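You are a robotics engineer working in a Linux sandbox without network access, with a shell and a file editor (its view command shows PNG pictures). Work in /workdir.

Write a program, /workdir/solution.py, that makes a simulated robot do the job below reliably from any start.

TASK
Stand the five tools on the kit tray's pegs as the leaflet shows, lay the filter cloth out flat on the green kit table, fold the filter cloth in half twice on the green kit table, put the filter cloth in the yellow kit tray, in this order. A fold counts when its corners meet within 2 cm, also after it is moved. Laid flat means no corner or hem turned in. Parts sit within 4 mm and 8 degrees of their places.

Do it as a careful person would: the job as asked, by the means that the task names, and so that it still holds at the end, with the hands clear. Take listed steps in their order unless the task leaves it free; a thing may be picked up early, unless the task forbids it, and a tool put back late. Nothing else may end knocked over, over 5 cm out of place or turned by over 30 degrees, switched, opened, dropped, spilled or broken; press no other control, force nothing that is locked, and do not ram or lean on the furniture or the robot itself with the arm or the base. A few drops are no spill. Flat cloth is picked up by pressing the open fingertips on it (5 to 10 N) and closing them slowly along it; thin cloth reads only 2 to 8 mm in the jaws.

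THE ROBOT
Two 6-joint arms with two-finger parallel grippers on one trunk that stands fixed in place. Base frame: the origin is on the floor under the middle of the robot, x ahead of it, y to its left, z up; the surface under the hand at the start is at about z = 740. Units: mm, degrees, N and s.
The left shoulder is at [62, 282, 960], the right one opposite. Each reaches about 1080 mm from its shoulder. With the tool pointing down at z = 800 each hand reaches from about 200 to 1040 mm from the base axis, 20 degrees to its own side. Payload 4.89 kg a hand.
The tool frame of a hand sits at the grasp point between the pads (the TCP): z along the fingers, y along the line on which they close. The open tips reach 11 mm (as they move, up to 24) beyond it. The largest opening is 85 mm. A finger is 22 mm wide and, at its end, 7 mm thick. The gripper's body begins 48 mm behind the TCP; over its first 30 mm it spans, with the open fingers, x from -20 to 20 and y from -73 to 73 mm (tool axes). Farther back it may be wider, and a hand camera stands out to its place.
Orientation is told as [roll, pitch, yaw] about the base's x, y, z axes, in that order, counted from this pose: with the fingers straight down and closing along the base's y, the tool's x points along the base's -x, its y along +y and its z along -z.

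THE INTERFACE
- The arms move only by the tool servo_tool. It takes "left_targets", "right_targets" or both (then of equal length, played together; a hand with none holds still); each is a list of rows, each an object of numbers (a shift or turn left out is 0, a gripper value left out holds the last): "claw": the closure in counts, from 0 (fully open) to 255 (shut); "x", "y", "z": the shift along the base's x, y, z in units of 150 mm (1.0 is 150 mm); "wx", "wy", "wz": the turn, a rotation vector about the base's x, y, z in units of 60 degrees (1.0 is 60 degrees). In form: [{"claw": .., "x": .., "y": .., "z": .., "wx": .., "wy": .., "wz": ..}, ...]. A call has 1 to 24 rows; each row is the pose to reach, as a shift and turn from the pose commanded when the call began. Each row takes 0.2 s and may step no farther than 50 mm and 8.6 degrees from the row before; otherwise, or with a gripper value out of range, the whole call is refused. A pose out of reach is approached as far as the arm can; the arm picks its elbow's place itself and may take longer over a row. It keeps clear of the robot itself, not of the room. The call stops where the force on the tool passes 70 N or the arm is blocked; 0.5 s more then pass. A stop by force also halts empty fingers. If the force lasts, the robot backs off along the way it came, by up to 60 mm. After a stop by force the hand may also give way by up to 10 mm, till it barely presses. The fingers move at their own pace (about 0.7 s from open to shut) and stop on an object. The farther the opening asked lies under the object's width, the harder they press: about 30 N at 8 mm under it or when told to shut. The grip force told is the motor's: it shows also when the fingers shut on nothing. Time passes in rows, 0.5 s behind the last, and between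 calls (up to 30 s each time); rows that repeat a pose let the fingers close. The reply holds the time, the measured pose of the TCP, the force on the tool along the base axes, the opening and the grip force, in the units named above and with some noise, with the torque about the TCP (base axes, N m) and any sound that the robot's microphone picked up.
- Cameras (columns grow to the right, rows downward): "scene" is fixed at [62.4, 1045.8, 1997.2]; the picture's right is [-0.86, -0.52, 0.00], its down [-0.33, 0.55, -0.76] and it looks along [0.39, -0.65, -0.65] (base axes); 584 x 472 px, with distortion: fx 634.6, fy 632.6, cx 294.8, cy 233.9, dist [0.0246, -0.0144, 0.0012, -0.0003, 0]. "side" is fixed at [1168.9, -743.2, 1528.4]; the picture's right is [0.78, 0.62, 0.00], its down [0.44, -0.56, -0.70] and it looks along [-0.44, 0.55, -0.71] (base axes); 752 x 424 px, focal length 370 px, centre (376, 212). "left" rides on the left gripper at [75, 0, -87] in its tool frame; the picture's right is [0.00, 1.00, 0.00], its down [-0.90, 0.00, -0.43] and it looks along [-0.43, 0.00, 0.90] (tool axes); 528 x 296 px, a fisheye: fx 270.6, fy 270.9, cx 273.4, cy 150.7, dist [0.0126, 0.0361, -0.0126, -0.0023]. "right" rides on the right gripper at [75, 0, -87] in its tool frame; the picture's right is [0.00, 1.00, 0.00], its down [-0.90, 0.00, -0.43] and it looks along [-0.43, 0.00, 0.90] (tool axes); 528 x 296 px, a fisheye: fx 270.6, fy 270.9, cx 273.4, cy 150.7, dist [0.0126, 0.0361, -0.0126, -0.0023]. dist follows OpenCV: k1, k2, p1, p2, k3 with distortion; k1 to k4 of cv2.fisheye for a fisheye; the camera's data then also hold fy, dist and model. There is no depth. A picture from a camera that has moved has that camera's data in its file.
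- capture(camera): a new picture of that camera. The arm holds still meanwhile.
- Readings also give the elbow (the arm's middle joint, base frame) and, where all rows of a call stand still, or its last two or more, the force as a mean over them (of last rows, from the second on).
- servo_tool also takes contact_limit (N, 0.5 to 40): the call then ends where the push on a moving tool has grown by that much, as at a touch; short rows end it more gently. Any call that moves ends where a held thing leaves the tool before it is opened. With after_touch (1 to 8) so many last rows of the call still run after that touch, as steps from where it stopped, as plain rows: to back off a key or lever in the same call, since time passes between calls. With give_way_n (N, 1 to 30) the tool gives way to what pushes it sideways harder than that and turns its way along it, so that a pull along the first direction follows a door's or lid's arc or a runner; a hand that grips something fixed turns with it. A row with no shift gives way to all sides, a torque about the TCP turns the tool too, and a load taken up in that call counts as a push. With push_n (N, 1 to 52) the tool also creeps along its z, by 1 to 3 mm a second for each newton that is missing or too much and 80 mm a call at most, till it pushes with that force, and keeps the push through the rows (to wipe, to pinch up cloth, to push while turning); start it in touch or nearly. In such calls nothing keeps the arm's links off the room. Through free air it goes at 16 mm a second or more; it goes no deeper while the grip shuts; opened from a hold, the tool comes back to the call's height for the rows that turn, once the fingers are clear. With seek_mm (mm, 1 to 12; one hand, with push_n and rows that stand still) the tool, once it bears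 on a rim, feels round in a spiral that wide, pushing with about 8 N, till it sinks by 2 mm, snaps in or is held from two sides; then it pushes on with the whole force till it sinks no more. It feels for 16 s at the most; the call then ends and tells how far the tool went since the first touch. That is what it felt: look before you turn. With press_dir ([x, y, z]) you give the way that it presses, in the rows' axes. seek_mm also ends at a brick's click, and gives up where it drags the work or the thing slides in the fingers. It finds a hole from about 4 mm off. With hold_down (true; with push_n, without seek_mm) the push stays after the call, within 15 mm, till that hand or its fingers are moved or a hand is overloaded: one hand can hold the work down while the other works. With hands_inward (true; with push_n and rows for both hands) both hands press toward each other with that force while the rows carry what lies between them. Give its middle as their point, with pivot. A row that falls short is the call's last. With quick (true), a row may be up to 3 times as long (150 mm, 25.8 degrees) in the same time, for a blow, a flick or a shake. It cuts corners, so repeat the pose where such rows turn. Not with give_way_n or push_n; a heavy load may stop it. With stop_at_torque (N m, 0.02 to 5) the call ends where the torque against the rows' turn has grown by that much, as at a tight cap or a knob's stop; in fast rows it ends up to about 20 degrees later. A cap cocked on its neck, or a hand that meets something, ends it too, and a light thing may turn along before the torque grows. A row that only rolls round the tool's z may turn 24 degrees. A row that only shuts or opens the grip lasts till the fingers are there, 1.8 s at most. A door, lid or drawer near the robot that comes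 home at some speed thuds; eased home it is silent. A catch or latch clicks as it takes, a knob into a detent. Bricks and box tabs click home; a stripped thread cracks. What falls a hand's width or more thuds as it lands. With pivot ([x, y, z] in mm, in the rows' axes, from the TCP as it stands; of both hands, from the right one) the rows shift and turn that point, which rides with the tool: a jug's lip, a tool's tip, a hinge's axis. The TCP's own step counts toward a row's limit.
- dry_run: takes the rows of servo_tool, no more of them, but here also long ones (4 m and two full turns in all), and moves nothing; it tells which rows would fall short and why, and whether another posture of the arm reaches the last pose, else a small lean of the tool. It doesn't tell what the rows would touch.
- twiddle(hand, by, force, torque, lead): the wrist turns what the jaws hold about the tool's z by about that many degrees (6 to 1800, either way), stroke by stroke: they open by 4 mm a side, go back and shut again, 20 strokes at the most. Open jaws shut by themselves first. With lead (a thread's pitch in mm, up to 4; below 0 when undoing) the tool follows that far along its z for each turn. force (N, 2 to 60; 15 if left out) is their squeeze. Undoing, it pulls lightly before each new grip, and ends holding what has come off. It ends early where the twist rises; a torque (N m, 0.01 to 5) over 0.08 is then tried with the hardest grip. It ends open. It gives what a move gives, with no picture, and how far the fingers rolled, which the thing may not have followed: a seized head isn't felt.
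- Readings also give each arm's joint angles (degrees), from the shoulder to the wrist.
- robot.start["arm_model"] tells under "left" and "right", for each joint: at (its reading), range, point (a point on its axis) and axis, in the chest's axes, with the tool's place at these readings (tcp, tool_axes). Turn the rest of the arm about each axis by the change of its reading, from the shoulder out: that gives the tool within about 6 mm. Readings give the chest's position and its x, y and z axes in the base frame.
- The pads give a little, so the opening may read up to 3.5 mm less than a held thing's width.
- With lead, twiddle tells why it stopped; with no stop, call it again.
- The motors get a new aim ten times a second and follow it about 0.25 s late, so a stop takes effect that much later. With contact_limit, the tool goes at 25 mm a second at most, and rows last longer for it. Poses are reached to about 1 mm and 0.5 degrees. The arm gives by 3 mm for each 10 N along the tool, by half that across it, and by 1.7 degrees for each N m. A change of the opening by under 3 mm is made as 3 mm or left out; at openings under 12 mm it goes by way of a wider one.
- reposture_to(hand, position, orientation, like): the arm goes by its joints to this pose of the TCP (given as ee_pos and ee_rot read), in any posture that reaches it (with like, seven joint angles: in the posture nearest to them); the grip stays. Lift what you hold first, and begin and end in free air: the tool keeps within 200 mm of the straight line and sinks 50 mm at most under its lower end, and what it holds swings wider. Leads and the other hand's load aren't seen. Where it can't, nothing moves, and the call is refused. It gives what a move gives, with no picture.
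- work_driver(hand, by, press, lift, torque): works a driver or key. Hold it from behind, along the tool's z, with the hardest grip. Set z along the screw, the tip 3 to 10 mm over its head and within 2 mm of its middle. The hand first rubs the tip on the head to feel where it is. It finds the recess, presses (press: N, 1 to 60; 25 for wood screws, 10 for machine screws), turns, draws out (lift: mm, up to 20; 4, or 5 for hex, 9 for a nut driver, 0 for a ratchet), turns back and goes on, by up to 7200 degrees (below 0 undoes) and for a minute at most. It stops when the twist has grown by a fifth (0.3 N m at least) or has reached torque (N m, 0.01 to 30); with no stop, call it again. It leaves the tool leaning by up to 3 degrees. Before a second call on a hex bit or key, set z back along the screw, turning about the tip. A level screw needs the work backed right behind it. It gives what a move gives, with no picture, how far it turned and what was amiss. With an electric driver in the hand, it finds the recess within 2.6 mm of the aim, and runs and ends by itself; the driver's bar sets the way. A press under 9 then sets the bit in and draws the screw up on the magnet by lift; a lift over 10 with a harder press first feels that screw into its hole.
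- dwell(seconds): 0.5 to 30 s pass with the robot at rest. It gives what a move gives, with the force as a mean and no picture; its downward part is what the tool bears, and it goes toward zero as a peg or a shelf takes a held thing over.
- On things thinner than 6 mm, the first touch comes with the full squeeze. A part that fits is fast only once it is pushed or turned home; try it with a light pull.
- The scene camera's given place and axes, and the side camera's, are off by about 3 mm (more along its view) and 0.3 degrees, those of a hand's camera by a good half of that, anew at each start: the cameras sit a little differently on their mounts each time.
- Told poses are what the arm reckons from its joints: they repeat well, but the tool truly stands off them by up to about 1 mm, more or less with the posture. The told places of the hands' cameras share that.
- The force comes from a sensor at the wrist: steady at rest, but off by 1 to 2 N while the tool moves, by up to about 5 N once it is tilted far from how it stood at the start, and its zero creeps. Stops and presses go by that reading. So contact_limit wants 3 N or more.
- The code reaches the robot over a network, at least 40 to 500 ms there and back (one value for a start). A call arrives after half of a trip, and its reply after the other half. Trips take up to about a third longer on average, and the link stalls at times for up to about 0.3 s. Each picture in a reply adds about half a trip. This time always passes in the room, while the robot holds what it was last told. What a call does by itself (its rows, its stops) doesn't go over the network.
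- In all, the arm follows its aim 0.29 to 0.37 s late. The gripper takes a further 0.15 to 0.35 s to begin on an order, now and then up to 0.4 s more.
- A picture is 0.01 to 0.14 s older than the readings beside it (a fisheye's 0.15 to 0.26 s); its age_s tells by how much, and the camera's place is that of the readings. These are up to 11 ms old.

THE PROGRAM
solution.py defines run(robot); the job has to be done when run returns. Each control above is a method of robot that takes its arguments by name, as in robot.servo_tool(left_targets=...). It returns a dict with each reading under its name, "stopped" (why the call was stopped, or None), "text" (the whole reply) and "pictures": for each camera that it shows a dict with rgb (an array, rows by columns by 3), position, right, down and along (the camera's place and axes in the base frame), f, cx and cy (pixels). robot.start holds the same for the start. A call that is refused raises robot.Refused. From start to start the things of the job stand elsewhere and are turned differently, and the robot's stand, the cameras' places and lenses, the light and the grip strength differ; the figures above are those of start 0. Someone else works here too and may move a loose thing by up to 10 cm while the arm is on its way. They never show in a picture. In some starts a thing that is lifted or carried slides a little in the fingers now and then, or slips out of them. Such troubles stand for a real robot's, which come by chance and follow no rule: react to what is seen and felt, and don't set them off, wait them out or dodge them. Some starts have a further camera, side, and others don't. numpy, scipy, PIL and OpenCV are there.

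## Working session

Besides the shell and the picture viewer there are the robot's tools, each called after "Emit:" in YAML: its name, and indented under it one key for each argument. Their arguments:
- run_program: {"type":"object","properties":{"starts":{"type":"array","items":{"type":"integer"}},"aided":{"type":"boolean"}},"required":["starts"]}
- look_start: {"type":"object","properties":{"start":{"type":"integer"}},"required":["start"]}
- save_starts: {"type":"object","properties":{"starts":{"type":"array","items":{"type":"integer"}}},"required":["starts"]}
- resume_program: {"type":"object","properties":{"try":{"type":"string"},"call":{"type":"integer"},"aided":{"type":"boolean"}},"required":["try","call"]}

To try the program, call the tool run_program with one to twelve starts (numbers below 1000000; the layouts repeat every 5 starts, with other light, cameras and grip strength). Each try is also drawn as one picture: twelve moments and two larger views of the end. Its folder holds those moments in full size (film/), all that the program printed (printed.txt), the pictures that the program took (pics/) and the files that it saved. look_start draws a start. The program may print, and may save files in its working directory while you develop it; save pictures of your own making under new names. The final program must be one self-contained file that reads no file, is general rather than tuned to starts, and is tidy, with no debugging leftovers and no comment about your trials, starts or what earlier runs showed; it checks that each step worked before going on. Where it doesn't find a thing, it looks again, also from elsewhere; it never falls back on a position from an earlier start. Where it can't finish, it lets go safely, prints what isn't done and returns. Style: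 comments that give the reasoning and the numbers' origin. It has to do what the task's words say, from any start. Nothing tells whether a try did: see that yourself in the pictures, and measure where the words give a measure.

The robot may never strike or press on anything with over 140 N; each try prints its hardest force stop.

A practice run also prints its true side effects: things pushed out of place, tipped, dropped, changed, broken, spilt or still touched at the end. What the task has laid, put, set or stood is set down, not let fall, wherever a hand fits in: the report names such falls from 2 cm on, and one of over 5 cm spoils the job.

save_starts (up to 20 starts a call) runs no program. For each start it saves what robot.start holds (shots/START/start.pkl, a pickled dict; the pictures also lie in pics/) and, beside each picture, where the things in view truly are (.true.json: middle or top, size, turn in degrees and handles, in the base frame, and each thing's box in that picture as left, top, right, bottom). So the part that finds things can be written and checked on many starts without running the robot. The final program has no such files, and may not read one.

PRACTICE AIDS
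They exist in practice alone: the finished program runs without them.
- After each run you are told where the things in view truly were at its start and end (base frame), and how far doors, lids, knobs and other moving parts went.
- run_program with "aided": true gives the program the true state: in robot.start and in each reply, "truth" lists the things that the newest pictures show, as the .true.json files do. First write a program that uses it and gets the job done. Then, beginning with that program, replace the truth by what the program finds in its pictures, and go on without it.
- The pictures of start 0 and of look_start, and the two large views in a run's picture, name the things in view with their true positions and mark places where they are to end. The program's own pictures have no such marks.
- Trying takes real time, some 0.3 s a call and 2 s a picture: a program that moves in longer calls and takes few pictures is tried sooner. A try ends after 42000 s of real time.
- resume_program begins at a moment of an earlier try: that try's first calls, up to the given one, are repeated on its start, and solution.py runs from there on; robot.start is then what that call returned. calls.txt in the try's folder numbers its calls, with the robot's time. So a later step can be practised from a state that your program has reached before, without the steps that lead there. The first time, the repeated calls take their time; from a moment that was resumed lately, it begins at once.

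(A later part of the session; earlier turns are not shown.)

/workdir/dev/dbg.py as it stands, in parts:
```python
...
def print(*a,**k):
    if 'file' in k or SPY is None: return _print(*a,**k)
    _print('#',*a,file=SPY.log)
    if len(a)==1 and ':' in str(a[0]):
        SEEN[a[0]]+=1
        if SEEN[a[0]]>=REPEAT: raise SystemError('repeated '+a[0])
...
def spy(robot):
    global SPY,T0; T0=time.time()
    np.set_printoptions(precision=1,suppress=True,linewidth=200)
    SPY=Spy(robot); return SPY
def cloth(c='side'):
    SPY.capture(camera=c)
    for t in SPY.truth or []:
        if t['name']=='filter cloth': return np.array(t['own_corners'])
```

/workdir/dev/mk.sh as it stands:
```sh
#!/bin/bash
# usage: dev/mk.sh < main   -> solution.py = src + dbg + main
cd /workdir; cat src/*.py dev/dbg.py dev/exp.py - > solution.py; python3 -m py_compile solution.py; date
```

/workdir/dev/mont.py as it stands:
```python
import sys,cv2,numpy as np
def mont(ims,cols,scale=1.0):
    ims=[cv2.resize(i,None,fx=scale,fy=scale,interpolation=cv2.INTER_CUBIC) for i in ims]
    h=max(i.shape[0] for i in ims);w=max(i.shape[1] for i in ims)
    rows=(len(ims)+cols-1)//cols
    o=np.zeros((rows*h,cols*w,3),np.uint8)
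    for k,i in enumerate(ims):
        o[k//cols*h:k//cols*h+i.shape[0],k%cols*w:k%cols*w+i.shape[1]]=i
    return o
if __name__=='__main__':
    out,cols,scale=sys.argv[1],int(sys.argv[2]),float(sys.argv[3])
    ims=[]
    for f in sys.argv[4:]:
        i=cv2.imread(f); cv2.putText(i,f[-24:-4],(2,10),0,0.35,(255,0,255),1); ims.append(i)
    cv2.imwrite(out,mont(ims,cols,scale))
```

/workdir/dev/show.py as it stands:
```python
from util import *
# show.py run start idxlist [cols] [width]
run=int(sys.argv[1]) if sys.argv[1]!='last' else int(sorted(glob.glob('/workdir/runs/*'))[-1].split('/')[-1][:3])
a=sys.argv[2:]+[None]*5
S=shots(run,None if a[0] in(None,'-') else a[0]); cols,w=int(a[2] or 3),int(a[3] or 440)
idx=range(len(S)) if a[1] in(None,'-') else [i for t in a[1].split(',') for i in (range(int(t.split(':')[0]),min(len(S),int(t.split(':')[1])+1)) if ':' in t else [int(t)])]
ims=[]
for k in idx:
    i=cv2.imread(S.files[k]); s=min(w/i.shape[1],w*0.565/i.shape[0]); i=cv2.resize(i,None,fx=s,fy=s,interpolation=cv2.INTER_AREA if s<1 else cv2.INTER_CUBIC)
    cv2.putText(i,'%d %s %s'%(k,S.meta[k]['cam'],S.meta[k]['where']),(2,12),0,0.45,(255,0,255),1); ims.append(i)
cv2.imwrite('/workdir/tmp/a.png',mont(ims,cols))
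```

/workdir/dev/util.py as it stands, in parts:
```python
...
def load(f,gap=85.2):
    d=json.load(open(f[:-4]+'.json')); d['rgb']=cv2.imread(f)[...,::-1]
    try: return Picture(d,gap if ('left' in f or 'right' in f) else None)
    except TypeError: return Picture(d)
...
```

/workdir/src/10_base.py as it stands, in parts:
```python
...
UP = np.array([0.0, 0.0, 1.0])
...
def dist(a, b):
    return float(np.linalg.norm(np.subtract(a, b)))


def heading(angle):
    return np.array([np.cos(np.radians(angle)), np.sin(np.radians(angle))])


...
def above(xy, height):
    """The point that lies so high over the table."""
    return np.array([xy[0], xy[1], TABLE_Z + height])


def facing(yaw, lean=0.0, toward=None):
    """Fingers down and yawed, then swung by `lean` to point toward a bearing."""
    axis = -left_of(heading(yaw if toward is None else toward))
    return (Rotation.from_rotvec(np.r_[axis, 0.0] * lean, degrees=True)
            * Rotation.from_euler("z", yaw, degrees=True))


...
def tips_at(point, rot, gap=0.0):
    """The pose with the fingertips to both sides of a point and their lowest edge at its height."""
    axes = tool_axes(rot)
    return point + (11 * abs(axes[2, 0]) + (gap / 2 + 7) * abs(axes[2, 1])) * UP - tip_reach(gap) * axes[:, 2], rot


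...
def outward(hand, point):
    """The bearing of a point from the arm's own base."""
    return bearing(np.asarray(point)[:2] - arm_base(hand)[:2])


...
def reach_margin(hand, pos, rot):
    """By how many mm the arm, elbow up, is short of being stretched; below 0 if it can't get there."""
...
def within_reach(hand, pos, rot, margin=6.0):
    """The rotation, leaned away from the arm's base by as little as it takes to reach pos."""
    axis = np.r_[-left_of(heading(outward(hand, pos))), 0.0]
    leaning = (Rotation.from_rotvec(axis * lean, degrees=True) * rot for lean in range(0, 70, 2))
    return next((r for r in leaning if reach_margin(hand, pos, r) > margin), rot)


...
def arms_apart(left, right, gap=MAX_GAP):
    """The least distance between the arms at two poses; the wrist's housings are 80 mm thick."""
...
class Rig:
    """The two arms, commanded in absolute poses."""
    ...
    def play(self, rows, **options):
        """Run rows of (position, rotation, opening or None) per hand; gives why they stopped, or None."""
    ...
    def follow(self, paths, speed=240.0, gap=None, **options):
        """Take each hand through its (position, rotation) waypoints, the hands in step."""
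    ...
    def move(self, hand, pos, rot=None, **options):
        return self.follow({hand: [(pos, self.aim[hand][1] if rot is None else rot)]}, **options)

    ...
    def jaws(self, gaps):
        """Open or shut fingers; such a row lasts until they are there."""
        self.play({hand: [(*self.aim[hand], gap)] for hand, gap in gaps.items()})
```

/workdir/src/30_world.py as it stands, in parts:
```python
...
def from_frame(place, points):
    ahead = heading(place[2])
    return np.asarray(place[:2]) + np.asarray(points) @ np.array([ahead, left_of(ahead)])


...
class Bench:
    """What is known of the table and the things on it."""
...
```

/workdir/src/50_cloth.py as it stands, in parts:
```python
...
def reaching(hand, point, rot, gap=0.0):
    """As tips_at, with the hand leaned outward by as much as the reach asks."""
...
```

View /workdir/tmp/a.png

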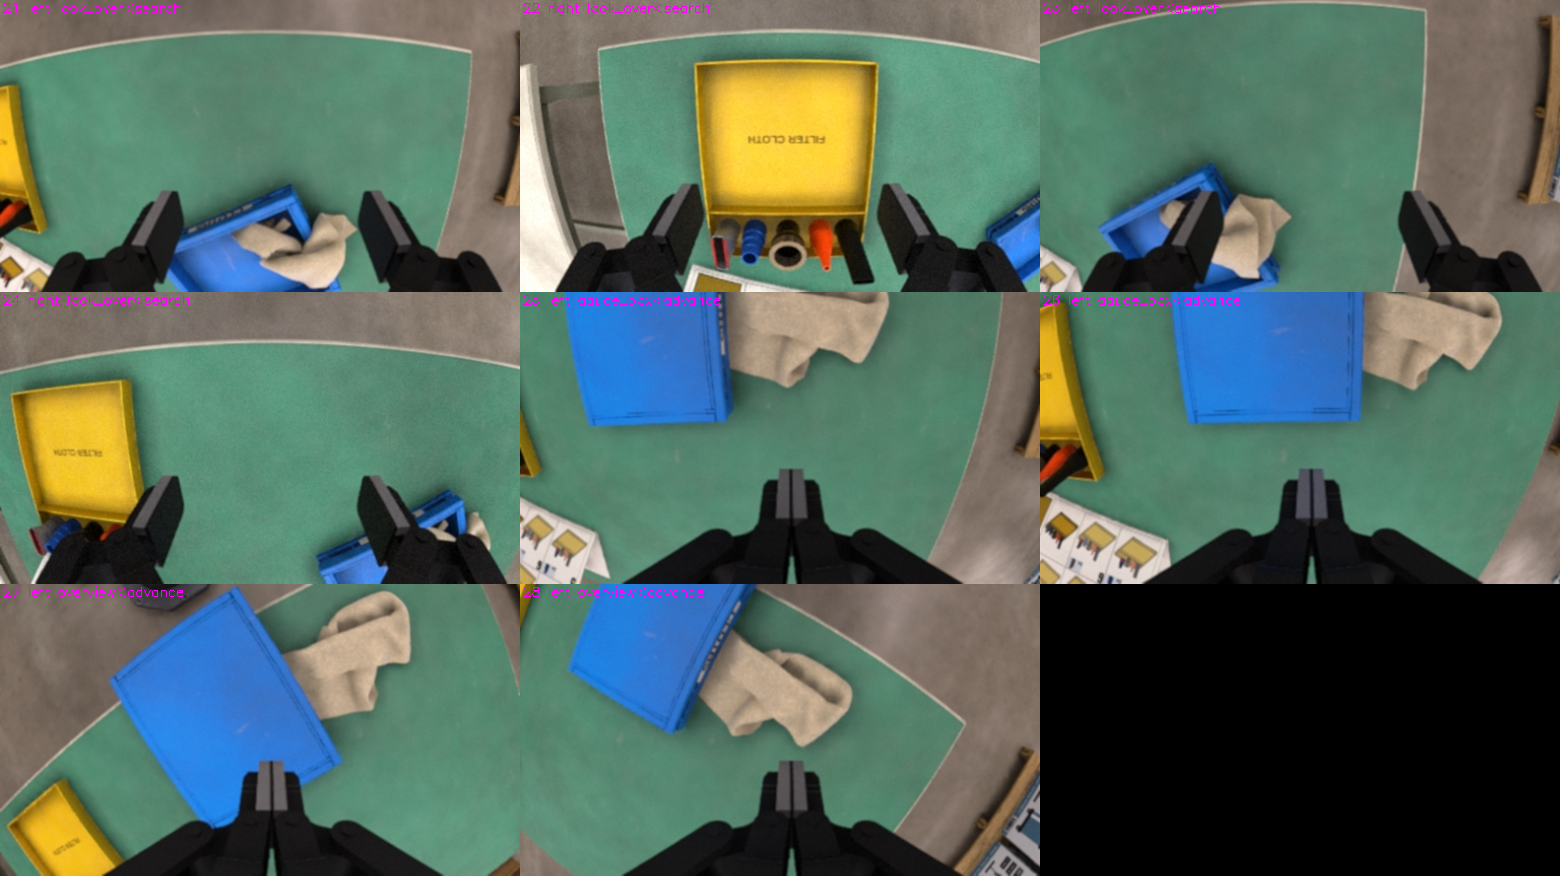

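```bash
cd /workdir && cat dev/util.py; ls shots/7 shots/7/pics; cat shots/7/pics/*left*.true.json | python3 -c "
import json,sys
d=json.load(sys.stdin)
for t in (d['things'] if isinstance(d,dict) else d):
    if 'cloth' in t['name']: print(t)
"
python3 - <<'E'
import json,glob,numpy as np
for s in range(20):
    f=sorted(glob.glob(f'/workdir/shots/{s}/pics/*scene*.true.json'))[0]
    d=json.load(open(f)); d=d['things'] if isinstance(d,dict) else d
    c=[t for t in d if t['name']=='filter cloth']; b=[t for t in d if t['name']=='cloth bin']
    if not c or not b: print(s,'-'); continue
    c,b=c[0],b[0]
    a=np.radians(b['yaw']); R=np.array([[np.cos(a),np.sin(a)],[-np.sin(a),np.cos(a)]])
    loc=[(R@(np.array(p[:2])-b['centre'][:2])).round().astype(int).tolist()+[int(p[2]-740)] for p in c['own_corners']]
    print(s,b['centre'],b['yaw'],b.get('size'),loc,c['top_z'],c['lies_open'])
E
```

```text
import sys,glob,json,os,cv2,numpy as np
sys.path.insert(0,'/workdir/dev')
from mont import mont
def lib():
    g={}
    exec(compile(''.join(open(f).read() for f in sorted(glob.glob('/workdir/src/*.py'))),'lib','exec'),g); return g
globals().update({k:v for k,v in lib().items() if k[0]!='_'})
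def rundir(n): return glob.glob('/workdir/runs/%03d_*'%n)[0]
def load(f,gap=85.2):
    d=json.load(open(f[:-4]+'.json')); d['rgb']=cv2.imread(f)[...,::-1]
    try: return Picture(d,gap if ('left' in f or 'right' in f) else None)
    except TypeError: return Picture(d)
def pic(run,n,gap=85.2): return load(glob.glob(rundir(run)+'/pics/%03d_*.png'%n)[0],gap)
import pickle
def rdir(run,start=None): return sorted(glob.glob('/workdir/runs/%03d_start%s'%(run,'*' if start is None else start)))[0]
class shots:
    def __init__(s,run,start=None):
        d=rdir(run,start); s.meta=pickle.load(open(d+'/meta.pkl','rb'))
        s.files=sorted(glob.glob(d+'/pics/*.png'),key=lambda f:int(os.path.basename(f).split('_')[0]))[-len(s.meta):]
    def __len__(s): return len(s.meta)
    def __getitem__(s,i):
        m=s.meta[i]; f=s.files[i]; d=json.load(open(f[:-4]+'.json')); d['rgb']=cv2.imread(f)[...,::-1]
        p=Picture(d,m['gap'] if m['gap'] is not None else 85,m['mount'] if m['mount'] is not None else np.zeros(6)); p.meta=m; return p
PAL=np.array([[255,0,255],[0,140,0],[255,0,0],[0,100,255],[0,255,255],[0,0,0],[128,128,128],[200,230,255]],np.uint8)
def bgr(p): return p.rgb[...,::-1].copy()
def draw(p,solid,im=None,s=1):
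    im=cv2.resize(bgr(p),None,fx=s,fy=s,interpolation=cv2.INTER_CUBIC) if im is None else im
    for r in p.project(solid): cv2.polylines(im,[np.round((r+0.5)*s-0.5).astype(np.int32)],True,(0,255,255))
    return im
np.set_printoptions(precision=1,suppress=True,linewidth=200)
shots/7:
pics
start.pkl

shots/7/pics:
000_left.json
000_left.png
000_left.true.json
000_right.json
000_right.png
000_right.true.json
000_scene.json
000_scene.png
000_scene.true.json
000_side.json
000_side.png
000_side.true.json
{'name': 'filter cloth', 'centre': [941.0, 236.0, 777.0], 'corners': [[1014.0, 299.0, 787.0], [921.0, 351.0, 744.0], [877.0, 145.0, 758.0], [903.0, 133.0, 758.0]], 'top_z': 823.0, 'own_corners': [[895.0, 232.0, 764.0], [898.0, 140.0, 768.0], [1014.0, 299.0, 787.0], [921.0, 351.0, 744.0]], 'lies_open': 0.18, 'box': [195, 237, 323, 302]}
{'name': 'cloth bin', 'centre': [991.0, 160.0, 762.0], 'size': [270.0, 220.0, 45.0], 'yaw': -64.0, 'tilt': 0, 'foot_top_z': [740.0, 785.0], 'box': [148, 212, 310, 332]}
0 -
1 -
2 -
3 [932.0, 172.0, 762.0] -89.0 [270.0, 220.0, 45.0] [[-43, -50, 9], [21, 3, 23], [-120, 69, 60], [-166, -23, 1]] 825.0 0.19
4 -
5 -
6 [950.0, 227.0, 762.0] -86.0 [270.0, 220.0, 45.0] [[9, -77, 9], [82, -6, 9], [-68, 26, 65], [-152, -53, 26]] 829.0 0.22
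7 [991.0, 160.0, 762.0] -64.0 [270.0, 220.0, 45.0] [[-107, -55, 24], [-23, -92, 28], [-115, 82, 47], [-202, 21, 4]] 823.0 0.18
8 -
9 -
10 [963.0, 254.0, 762.0] -80.0 [270.0, 220.0, 45.0] [[21, -81, 9], [104, -41, 9], [9, 35, 25], [-117, 16, 34]] 828.0 0.19
11 [950.0, 227.0, 762.0] -86.0 [270.0, 220.0, 45.0] [[9, -77, 9], [82, -6, 9], [-69, 26, 65], [-152, -53, 26]] 829.0 0.22
12 -
13 [932.0, 172.0, 762.0] -89.0 [270.0, 220.0, 45.0] [[-43, -50, 9], [21, 3, 23], [-120, 69, 60], [-166, -23, 1]] 825.0 0.19
14 -
15 -
16 [950.0, 227.0, 762.0] -86.0 [270.0, 220.0, 45.0] [[9, -77, 9], [82, -6, 9], [-68, 26, 65], [-152, -53, 26]] 829.0 0.22
17 [991.0, 160.0, 762.0] -64.0 [270.0, 220.0, 45.0] [[-107, -55, 24], [-23, -92, 28], [-115, 82, 47], [-202, 21, 4]] 823.0 0.18
18 -
19 -
```

```bash
cd /workdir && python3 - <<'E'
import json,glob,numpy as np,cv2,sys
sys.path.insert(0,'dev')
from mont import mont
ims=[]
for s in (2,7,12,17):
  for cam in ('scene','side','left'):
    fs=glob.glob(f'/workdir/shots/{s}/pics/*{cam}.true.json')
    if not fs: continue
    d=json.load(open(fs[0])); d=d['things'] if isinstance(d,dict) else d
    c=[t for t in d if t['name']=='filter cloth']
    if not c: continue
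    l,t,r,b=c[0]['box']; im=cv2.imread(fs[0].replace('.true.json','.png'))
    cx,cy=(l+r)//2,(t+b)//2; h=int(max(r-l,b-t)*0.7)
    im=cv2.copyMakeBorder(im,200,200,200,200,0)[cy+200-h:cy+200+h,cx+200-h:cx+200+h]
    im=cv2.resize(im,(480,480),interpolation=cv2.INTER_CUBIC); cv2.putText(im,f'{s} {cam}',(2,14),0,0.5,(255,0,255)); ims.append(im)
cv2.imwrite('tmp/a.png',mont(ims,3))
E
```

```text
(no output)
```

View /workdir/tmp/a.png

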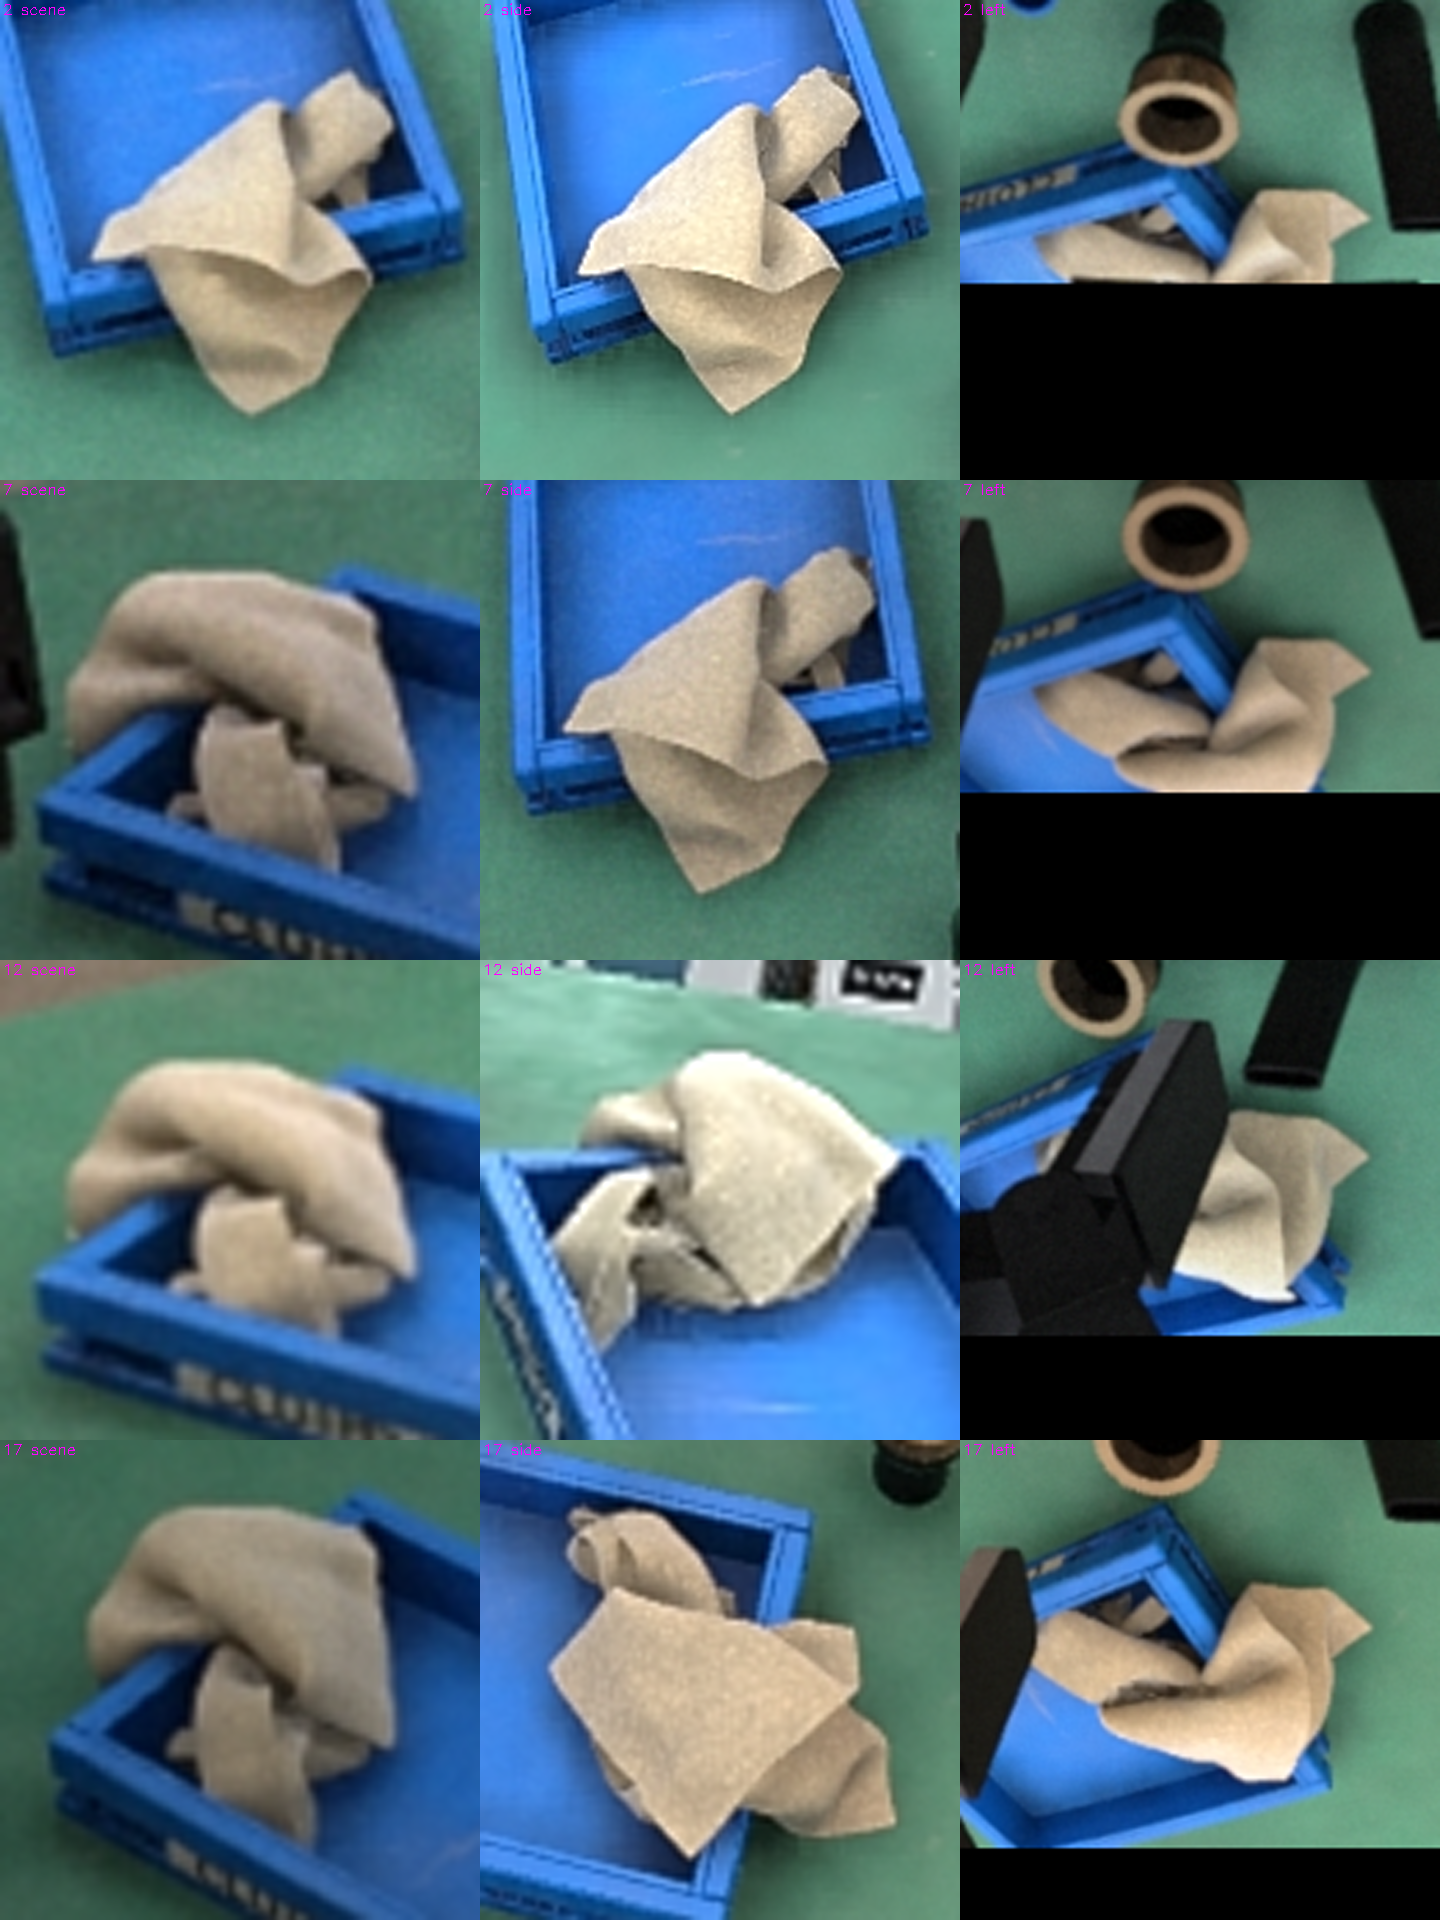

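```bash
cd /workdir; cat dev/exp.py; grep -h "lead<touch_down" runs/029_start6/log.txt | head -3 | cut -c1-200
dev/mk.sh <<'E'
LIMIT=900
def run(robot):
    rig=Rig(spy(robot)); bench=Bench(rig); bench.front=601.
    bench.bin.place=np.array([991,160,26.])
    spot=from_frame(bench.bin.place,(-102,-30))
    rot=facing(outward('right',spot),32)
    pose=tips_at(above(spot,60),rot)
    print(arms_apart(rig.aim['left'],pose,0.0),arms_apart(rig.aim['left'],pose),reach_margin('right',*pose))
    rig.closest=lambda p:100
    rig.follow({'right':[(above((760,-150),220),rot),(pose[0]+[-40,-30,60],rot),pose]},gap=0.0)
    rig.move('right',pose[0]-25*UP,contact_limit=5)
    cloth('scene')
    p=rig.pos('left'); r=rig.aim['left'][1]
    for h in range(100,441,40):
        pos=above(p,h)
        st=rig.move('left',pos,within_reach('left',pos,r),**({'contact_limit':15} if h>190 else {}))
        d=robot.dwell(seconds=0.5)
        print(h,st,d['left_contact_force'],d['right_contact_force'],d['left_finger_gap'])
        cloth('scene')
        if st: break
E
```

```text
def rep(c=None):
    c=c or ('side' if 'side' in SPY.start['pictures'] or HASSIDE else 'scene')
    C=cloth(c)
    if C is not None:
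        t=[t for t in SPY.truth if t['name']=='filter cloth'][0]
        _print(SPY.n,(C-[0,0,740]).astype(int).tolist(),'spread',int(max(dist(a,b) for a in C for b in C)),t['lies_open'],t['top_z']-740,'gaps',SPY.last['left_finger_gap'],SPY.last['right_finger_gap'])
    return C
HASSIDE=False
def watch(cls,*names,cam=None):
    for n in names:
        def w(self,*a,_f=getattr(cls,n),**k):
            try: return _f(self,*a,**k)
            finally: _print(_f.__name__,end=' '); rep(cam)
        setattr(cls,n,w)
def quick(robot,tray,mount,bin,near,folds):
    rig,b=setup(robot,tray,mount,False); b.bin.place=np.array(bin,float); b.front=599.
    b.top=(GRID[...,0]>603)&(GRID[...,1]>-736)&(GRID[...,1]<536)
    for t in b.tools: t.place=np.r_[b.peg(t),ToolWork(b).wanted_yaw(t)]
    c=ClothWork(b); c.near=np.array(near,float); c.in_bin=False; c.folds=folds; return c
108 t211/642 lead<touch_down L [716.3,-204.4,451.1] [-19,-18,3] F[0,0,-1] g4.1/4
109 t216/686 lead<touch_down L [723.2,330.6,37.3] [0,0,0] F[0,0,1] g4.3/5
127 t253/925 lead<touch_down L [950.2,74.4,295.9] [21,-19,-106] F[-1,-1,-1] g2.0/19 R [952.2,-273.2,294.4] [12,-10,-92] F[1,2,0] g2.8/20
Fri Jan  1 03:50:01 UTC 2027
```

Emit:
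resume_program:
  try: "033_start7"
  call: 100
  aided: true

```text
start 7: the program ran to its end; ended at 250 s after 30 calls; force stops 0; side effects: wk bin tipped; wk bin was pushed out of place; wk cloth is still touched; picture: runs/034_start7/film.png
truly, at the start (base frame, mm): crevice tool middle [762.0, 348.0, 807.0], turned -93.0 degrees; blower cone middle [653.0, 300.0, 792.0], turned -72.0 degrees; dusting brush middle [761.0, 243.0, 778.0], turned -100.0 degrees; stepped adaptor middle [681.0, 186.0, 781.0], turned -104.0 degrees; upholstery tool middle [722.0, 104.0, 777.0], turned -66.0 degrees; filter cloth middle [941.0, 236.0, 777.0], its own corners [[895.0, 232.0, 764.0], [898.0, 140.0, 768.0], [1014.0, 299.0, 787.0], [921.0, 351.0, 744.0]], 18% lying open; green kit table top [965.0, -100.0, 740.0], turned -90.0 degrees; yellow kit tray top [762.0, -425.0, 744.0], turned -90.0 degrees; cloth bin middle [991.0, 160.0, 762.0], turned -64.0 degrees
truly, at the end (base frame, mm): crevice tool middle [918.0, -325.0, 811.0], turned -91.0 degrees; blower cone middle [918.0, -370.0, 796.0], turned -48.0 degrees; dusting brush middle [918.0, -423.0, 782.0], turned -54.0 degrees; stepped adaptor middle [918.0, -478.0, 785.0], turned -89.0 degrees; upholstery tool middle [918.0, -523.0, 781.0], turned -90.0 degrees; filter cloth middle [986.0, 224.0, 1021.0], its own corners [[1023.0, 238.0, 857.0], [970.0, 203.0, 907.0], [1019.0, 247.0, 1082.0], [1005.0, 264.0, 950.0]], 10% lying open; green kit table top [965.0, -100.0, 740.0], turned -90.0 degrees; yellow kit tray top [763.0, -425.0, 744.0], turned -90.0 degrees; cloth bin middle [1034.0, 201.0, 835.0], turned -69.0 degrees
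```

```bash
cd /workdir && cat runs/034_start7/log.txt | cut -c1-220; python3 dev/show.py 34 7 0:9 4 640
```

```text
# 75.589332356748 50.2805151231142 60.72855233906489
1 t215/62  R [901.8,81.2,86.2] [0,-32,31] F[1,2,-2] g0.0/26
2 t216/86  R [901.4,81.3,69.6] [0,-32,31] F[2,1,-1] g0.0/27 stopped in row 1 (right hand): TOUCH
3 PIC 0 scene cloth [[896,234,22],[898,141,28],[1018,263,33],[929,355,4]] 0.18 70.0
4 t218/106  L [954.3,222.9,99.2] [0,-4,-12] F[0,0,0] g3.2/6
# 100 None [-0.8, -0.1, -0.2] [1.8, 1.0, -1.3] 3.2
5 PIC 1 scene cloth [[895,233,24],[898,141,28],[1015,248,37],[930,355,4]] 0.18 97.0
6 t221/135  L [954.3,223.2,139.0] [0,-4,-12] F[0,0,-1] g3.2/6
# 140 None [-0.5, -0.5, -0.7] [1.7, 0.6, -1.6] 3.2
7 PIC 2 scene cloth [[899,234,26],[898,141,28],[1013,250,72],[935,353,4]] 0.18 137.0
8 t224/157  L [954.3,222.8,179.7] [0,-6,-12] F[0,0,0] g3.2/6
# 180 None [-0.7, -0.5, -0.2] [2.4, 1.2, -1.6] 3.2
9 PIC 3 scene cloth [[886,232,30],[898,141,27],[1013,248,110],[929,320,1]] 0.17 177.0
10 t228/190  L [954.9,223.1,219.6] [-1,-8,-12] F[0,0,0] g3.2/6
# 220 None [-0.3, -0.3, -0.7] [1.5, 0.7, -1.4] 3.2
11 PIC 4 scene cloth [[897,244,9],[898,141,27],[1007,244,137],[929,303,25]] 0.16 216.0
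12 t232/228  L [954.9,222.9,260.0] [0,-9,-12] F[0,-1,-1] g3.2/6
# 260 None [-0.4, -0.8, -0.6] [1.8, 1.2, -1.5] 3.2
13 PIC 5 scene cloth [[919,253,9],[898,141,28],[1008,241,176],[948,264,47]] 0.13 256.0
14 t236/267  L [954.7,223.4,299.8] [0,-14,-12] F[0,-1,-2] g3.2/6
# 300 None [-0.2, -0.5, -1.8] [1.7, 2.1, -1.9] 3.2
15 PIC 6 scene cloth [[1003,281,17],[920,198,47],[1010,243,216],[967,266,85]] 0.11 296.0
16 t240/312  L [954.5,222.7,340.1] [0,-18,-12] F[0,-1,-2] g3.2/5
# 340 None [-0.5, -0.8, -1.9] [1.9, 1.7, -1.6] 3.2
17 PIC 7 scene cloth [[1013,251,37],[932,201,85],[1008,247,255],[980,264,125]] 0.1 335.0
18 t244/361  L [954.0,223.1,379.6] [0,-20,-12] F[0,0,-2] g3.2/5
# 380 None [-0.2, -0.1, -1.9] [1.1, 1.4, -1.4] 3.2
19 PIC 8 scene cloth [[1010,243,75],[954,205,123],[1011,249,297],[991,267,167]] 0.09 374.0
20 t248/401  L [954.4,222.8,420.3] [0,-26,-12] F[0,-1,-2] g3.2/6
# 420 None [0.0, -0.6, -2.1] [1.6, 1.7, -1.7] 3.2
21 PIC 9 scene cloth [[1022,238,117],[970,203,167],[1019,247,342],[1005,264,210]] 0.1 414.0
```

View /workdir/tmp/a.png

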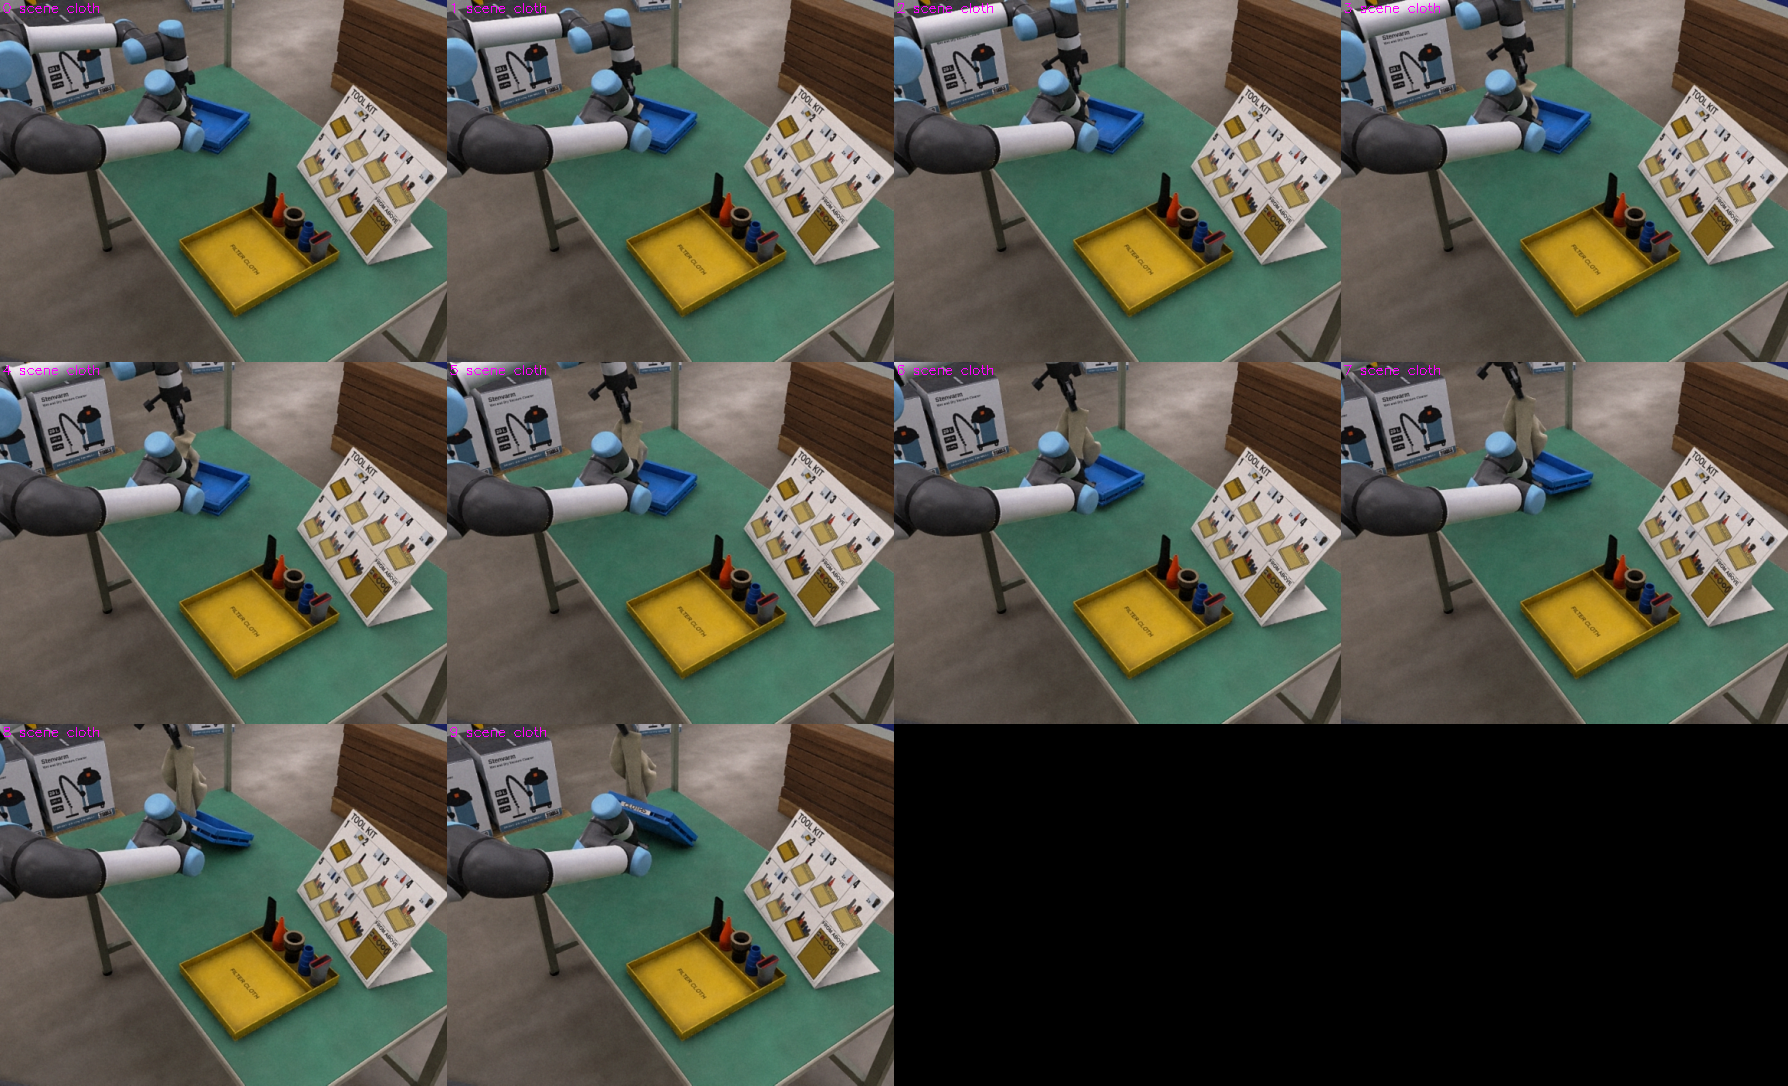

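```bash
cd /workdir && dev/mk.sh <<'E'
LIMIT=900
def run(robot):
    rig=Rig(spy(robot)); bench=Bench(rig); bench.front=601.
    bench.bin.place=np.array([991,160,26.])
    spot=from_frame(bench.bin.place,(-100,-30))
    rot=facing(outward('right',spot),24)
    pose=tips_at(above(spot+6*heading(30),50),rot)
    rig.closest=lambda p:100
    rig.follow({'right':[(above((760,-150),220),rot),(pose[0]+[-40,-30,60],rot),pose]},gap=0.0)
    rig.play({'right':[(*pose,None)]*4},push_n=28,press_dir=[0,0,-1],hold_down=True)
    p=rig.pos('left'); r=rig.aim['left'][1]
    for h in (260,280,300,320,340,380):
        pos=above((925,185),h)
        st=rig.move('left',pos,within_reach('left',pos,r),**({'contact_limit':10} if h>270 else {}))
        d=robot.dwell(seconds=0.5)
        print(h,st,d['left_contact_force'],d['right_contact_force'],d['left_finger_gap'])
        cloth('right')
        if np.linalg.norm(d['left_contact_force'])>14: break
E
```

```text
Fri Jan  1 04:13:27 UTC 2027
```

Emit:
resume_program:
  try: "033_start7"
  call: 100
  aided: true

```text
start 7: the program ran to its end; ended at 237 s after 20 calls; force stops 0; side effects: wk bin is still touched; picture: runs/035_start7/film.png
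truly, at the start (base frame, mm): crevice tool middle [762.0, 348.0, 807.0], turned -93.0 degrees; blower cone middle [653.0, 300.0, 792.0], turned -72.0 degrees; dusting brush middle [761.0, 243.0, 778.0], turned -100.0 degrees; stepped adaptor middle [681.0, 186.0, 781.0], turned -104.0 degrees; upholstery tool middle [722.0, 104.0, 777.0], turned -66.0 degrees; filter cloth middle [941.0, 236.0, 777.0], its own corners [[895.0, 232.0, 764.0], [898.0, 140.0, 768.0], [1014.0, 299.0, 787.0], [921.0, 351.0, 744.0]], 18% lying open; green kit table top [965.0, -100.0, 740.0], turned -90.0 degrees; yellow kit tray top [762.0, -425.0, 744.0], turned -90.0 degrees; cloth bin middle [991.0, 160.0, 762.0], turned -64.0 degrees
truly, at the end (base frame, mm): crevice tool middle [918.0, -325.0, 811.0], turned -91.0 degrees; blower cone middle [918.0, -370.0, 796.0], turned -48.0 degrees; dusting brush middle [918.0, -423.0, 782.0], turned -54.0 degrees; stepped adaptor middle [918.0, -478.0, 785.0], turned -89.0 degrees; upholstery tool middle [918.0, -523.0, 781.0], turned -90.0 degrees; filter cloth middle [941.0, 182.0, 773.0], its own corners [[984.0, 239.0, 749.0], [900.0, 144.0, 775.0], [970.0, 248.0, 761.0], [920.0, 251.0, 749.0]], 18% lying open; green kit table top [965.0, -100.0, 740.0], turned -90.0 degrees; yellow kit tray top [763.0, -425.0, 744.0], turned -90.0 degrees; cloth bin middle [992.0, 160.0, 762.0], turned -64.0 degrees
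```

```bash
cd /workdir && cat runs/035_start7/log.txt | cut -c1-260; python3 dev/show.py 35 7 0:9 3 600
```

```text
1 t214/48  R [910.2,88.9,76.8] [0,-24,31] F[1,1,0] g0.0/26
2 t215/69  R [911.0,88.5,70.5] [0,-25,31] F[-4,-3,23] g0.0/23
3 t218/97  L [925.7,184.3,259.6] [0,-6,-12] F[-1,0,0] g3.2/6
# 260 None [-0.6, -0.3, -0.3] [-5.4, -3.4, 27.1] 3.2
4 PIC 0 right cloth [[965,248,9],[898,140,27],[977,211,177],[922,222,45]] 0.11 256.0
5 t222/131  L [925.4,185.3,278.6] [0,-8,-12] F[0,0,-2] g3.2/5
# 280 None [-0.3, -0.4, -1.5] [-5.0, -3.5, 27.3] 3.2
6 PIC 1 right cloth [[976,239,9],[899,142,29],[976,209,196],[923,230,65]] 0.11 276.0
7 t225/164  L [925.7,185.3,296.9] [-1,-10,-12] F[-1,-1,-6] g3.2/5
# 300 None [-0.9, -0.7, -4.0] [-5.1, -3.3, 27.6] 3.2
8 PIC 2 right cloth [[980,224,9],[897,143,36],[967,224,212],[916,229,81]] 0.11 294.0
9 t228/198  L [925.3,184.7,319.2] [0,-12,-12] F[0,0,0] g0.0/26 stopped in row 1 (left hand): the held thing left the tool
# 320 stopped in row 1 (left hand): the held thing left the tool; the commanded pose is now the measured one [-0.2, -0.3, -0.4] [-4.5, -3.2, 27.3] 0.0
10 PIC 3 right cloth [[984,239,9],[900,144,35],[970,248,21],[920,251,9]] 0.18 84.0
11 t231/214  L [925.1,185.1,340.3] [-1,-14,-12] F[0,0,0] g0.0/27
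# 340 None [-0.5, -0.3, -0.5] [-4.7, -2.6, 27.4] 0.0
12 PIC 4 right cloth [[984,239,9],[900,144,35],[970,248,21],[920,251,9]] 0.18 84.0
13 t236/234  L [924.9,185.0,380.5] [-1,-16,-12] F[-1,0,0] g0.0/27
# 380 None [-0.8, -0.1, -0.5] [-4.6, -2.7, 27.2] 0.0
14 PIC 5 right cloth [[984,239,9],[900,144,35],[970,248,21],[920,251,9]] 0.18 84.0
```

View /workdir/tmp/a.png

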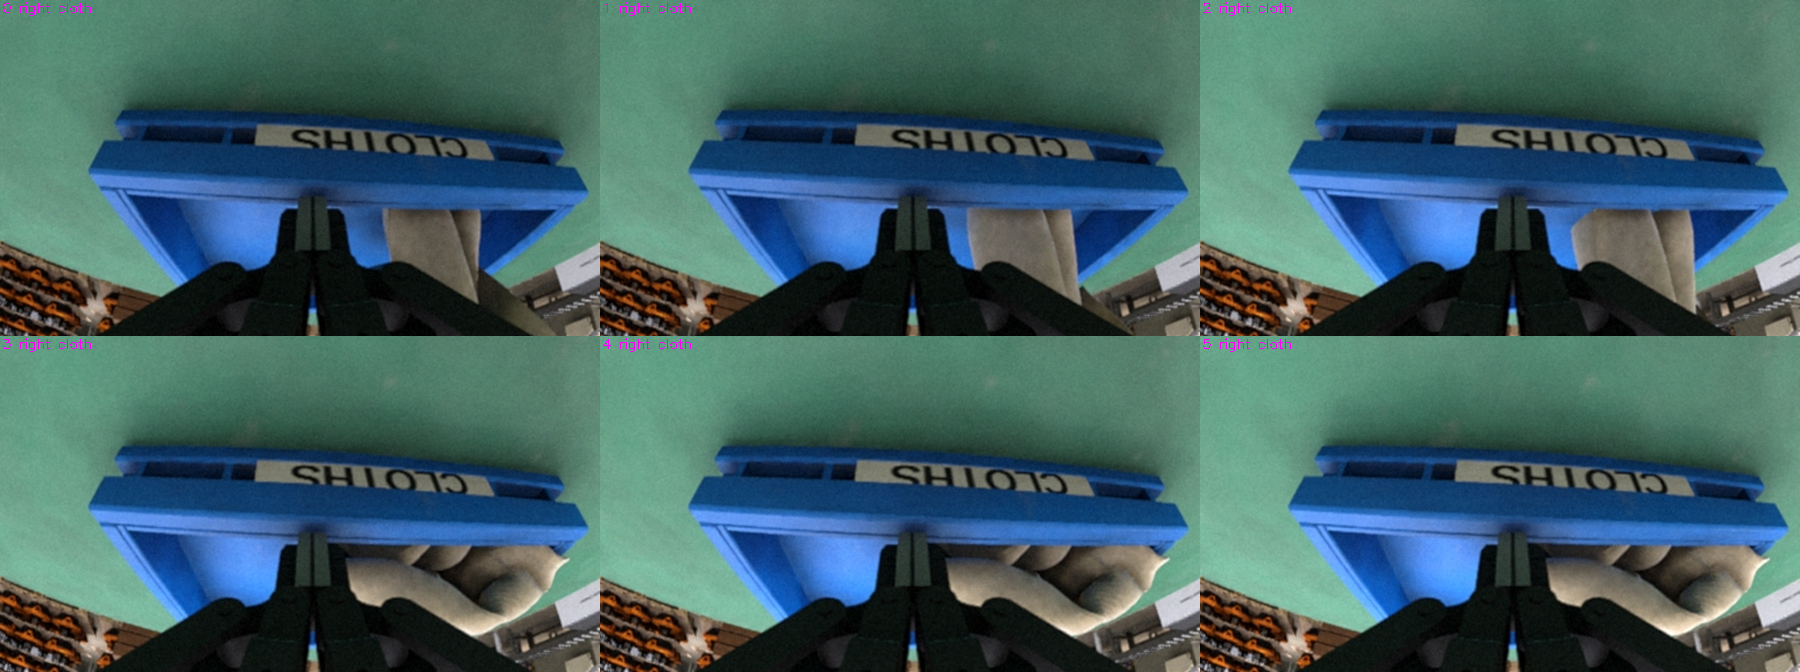

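```bash
cd /workdir && sed -n 98,103p runs/033_start7/calls.txt | cut -c1-400; grep -h -E "jaws<take_heap|pinch<|take_edge<" runs/0{27,28,29,31,32,33}_*/log.txt | grep -E "g[0-9]\.[0-9]/" | sed 's/ \[[^]]*\]//g' | cut -c1-140
```

```text
98 200.4 s servo_tool
99 203.7 s servo_tool
100 209.5 s servo_tool
101 215.5 s servo_tool
102 221.4 s servo_tool
103 223.5 s servo_tool
111 t387/752 jaws<take_heap L F[0,0,1] g2.1/41
122 t417/876 pinch<take_corners R F[1,-2,8] g1.6/41
133 t443/993 pinch<take_corners L F[-1,1,7] g2.9/41
144 t472/1124 pinch<take_corners R F[0,-1,9] g2.3/41
155 t501/1290 pinch<take_corners L F[-1,1,8] g3.6/41
166 t529/1474 pinch<take_corners R F[0,-2,11] g2.9/41
182 t560/1632 pinch<take_corners L F[-1,1,7] g3.1/11
193 t590/1909 pinch<take_corners R F[0,-1,8] g2.1/41
15 t398/95 jaws<take_heap L F[0,0,1] g2.1/41
32 t438/308 pinch<take_corners R F[-1,-2,7] g3.1/8
52 t476/472 pinch<take_corners L F[-1,-2,7] g2.9/8 R F[0,-2,7] g3.1/17
88 t554/956 pinch<take_corners L F[-2,0,7] g4.4/42 R F[0,1,7] g6.8/24
103 t590/1200 pinch<take_corners L F[0,0,6] g2.1/41 R F[2,1,9] g2.3/41
117 t629/1487 pinch<take_corners L F[-1,0,7] g2.9/10 R F[0,2,7] g2.3/16
107 t206/601 jaws<take_heap L F[0,0,1] g4.3/4
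124 t240/806 pinch<take_corners L F[-1,0,9] g4.8/6 R F[0,-1,8] g4.8/4 right hand out of reach, approached as far as the arm can: row 8 (row 
140 t283/1135 pinch<take_corners L F[1,2,6] g3.6/6 R F[1,1,8] g2.4/20
168 t350/1566 pinch<take_corners L F[2,0,7] g2.4/17 R F[1,1,6] g2.8/13
193 t421/2058 pinch<fold_once L F[1,0,7] g5.2/3 R F[1,0,8] g6.0/3
205 t447/2264 pinch<fold_again R F[0,1,10] g7.6/19
17 t480/181 take_edge<w L F[-1,-1,8] g2.8/20 R F[2,-2,5] g2.8/20 hardest press of base, trunk or arm so far: 62 N
17 t478/105 take_edge<w L F[-1,-2,5] g3.2/19 R F[3,-1,8] g2.8/20
38 t516/224 take_edge<w R F[2,-1,7] g5.2/20
100 t210/542 jaws<take_heap L F[0,0,0] g3.6/6
117 t249/777 pinch<take_corners L F[-2,-4,7] g4.0/33 R F[-4,2,7] g5.2/22
```

```bash
cd /workdir
dev/mk.sh <<'E'
LIMIT=900
def run(robot):
    rig=Rig(spy(robot)); bench=Bench(rig); bench.front=601.
    bench.bin.place=np.array([991,160,26.])
    rig.jaws({'left':8.0}); rig.jaws({'left':0.0})
    spot=from_frame(bench.bin.place,(-100,-30))
    rot=facing(outward('right',spot),24)
    pose=tips_at(above(spot+6*heading(30),50),rot)
    rig.closest=lambda p:100
    rig.follow({'right':[(above((760,-150),220),rot),(pose[0]+[-40,-30,60],rot),pose]},gap=0.0)
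    rig.play({'right':[(*pose,None)]*4},push_n=28,press_dir=[0,0,-1],hold_down=True)
    r=facing(-12)
    def at(d,h): return reaching('left',above(np.array([890,140])+d*heading(30),h),r)
    rig.follow({'left':[at(120,150),at(200,100)]})
    for d in (230,250,265,280,295):
        st=rig.move('left',*at(d,85),contact_limit=12)
        w=robot.dwell(seconds=0.5)
        print(d,st,w['left_contact_force'],w['right_contact_force'],w['left_finger_gap'])
        C=cloth('right')
        if np.linalg.norm(w['left_contact_force'])>16 or dist(C[1,:2],(898,140))>25 or w['left_finger_gap']<0.5: break
    cloth('scene'); cloth('side')
E
```

```text
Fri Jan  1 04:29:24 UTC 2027
```

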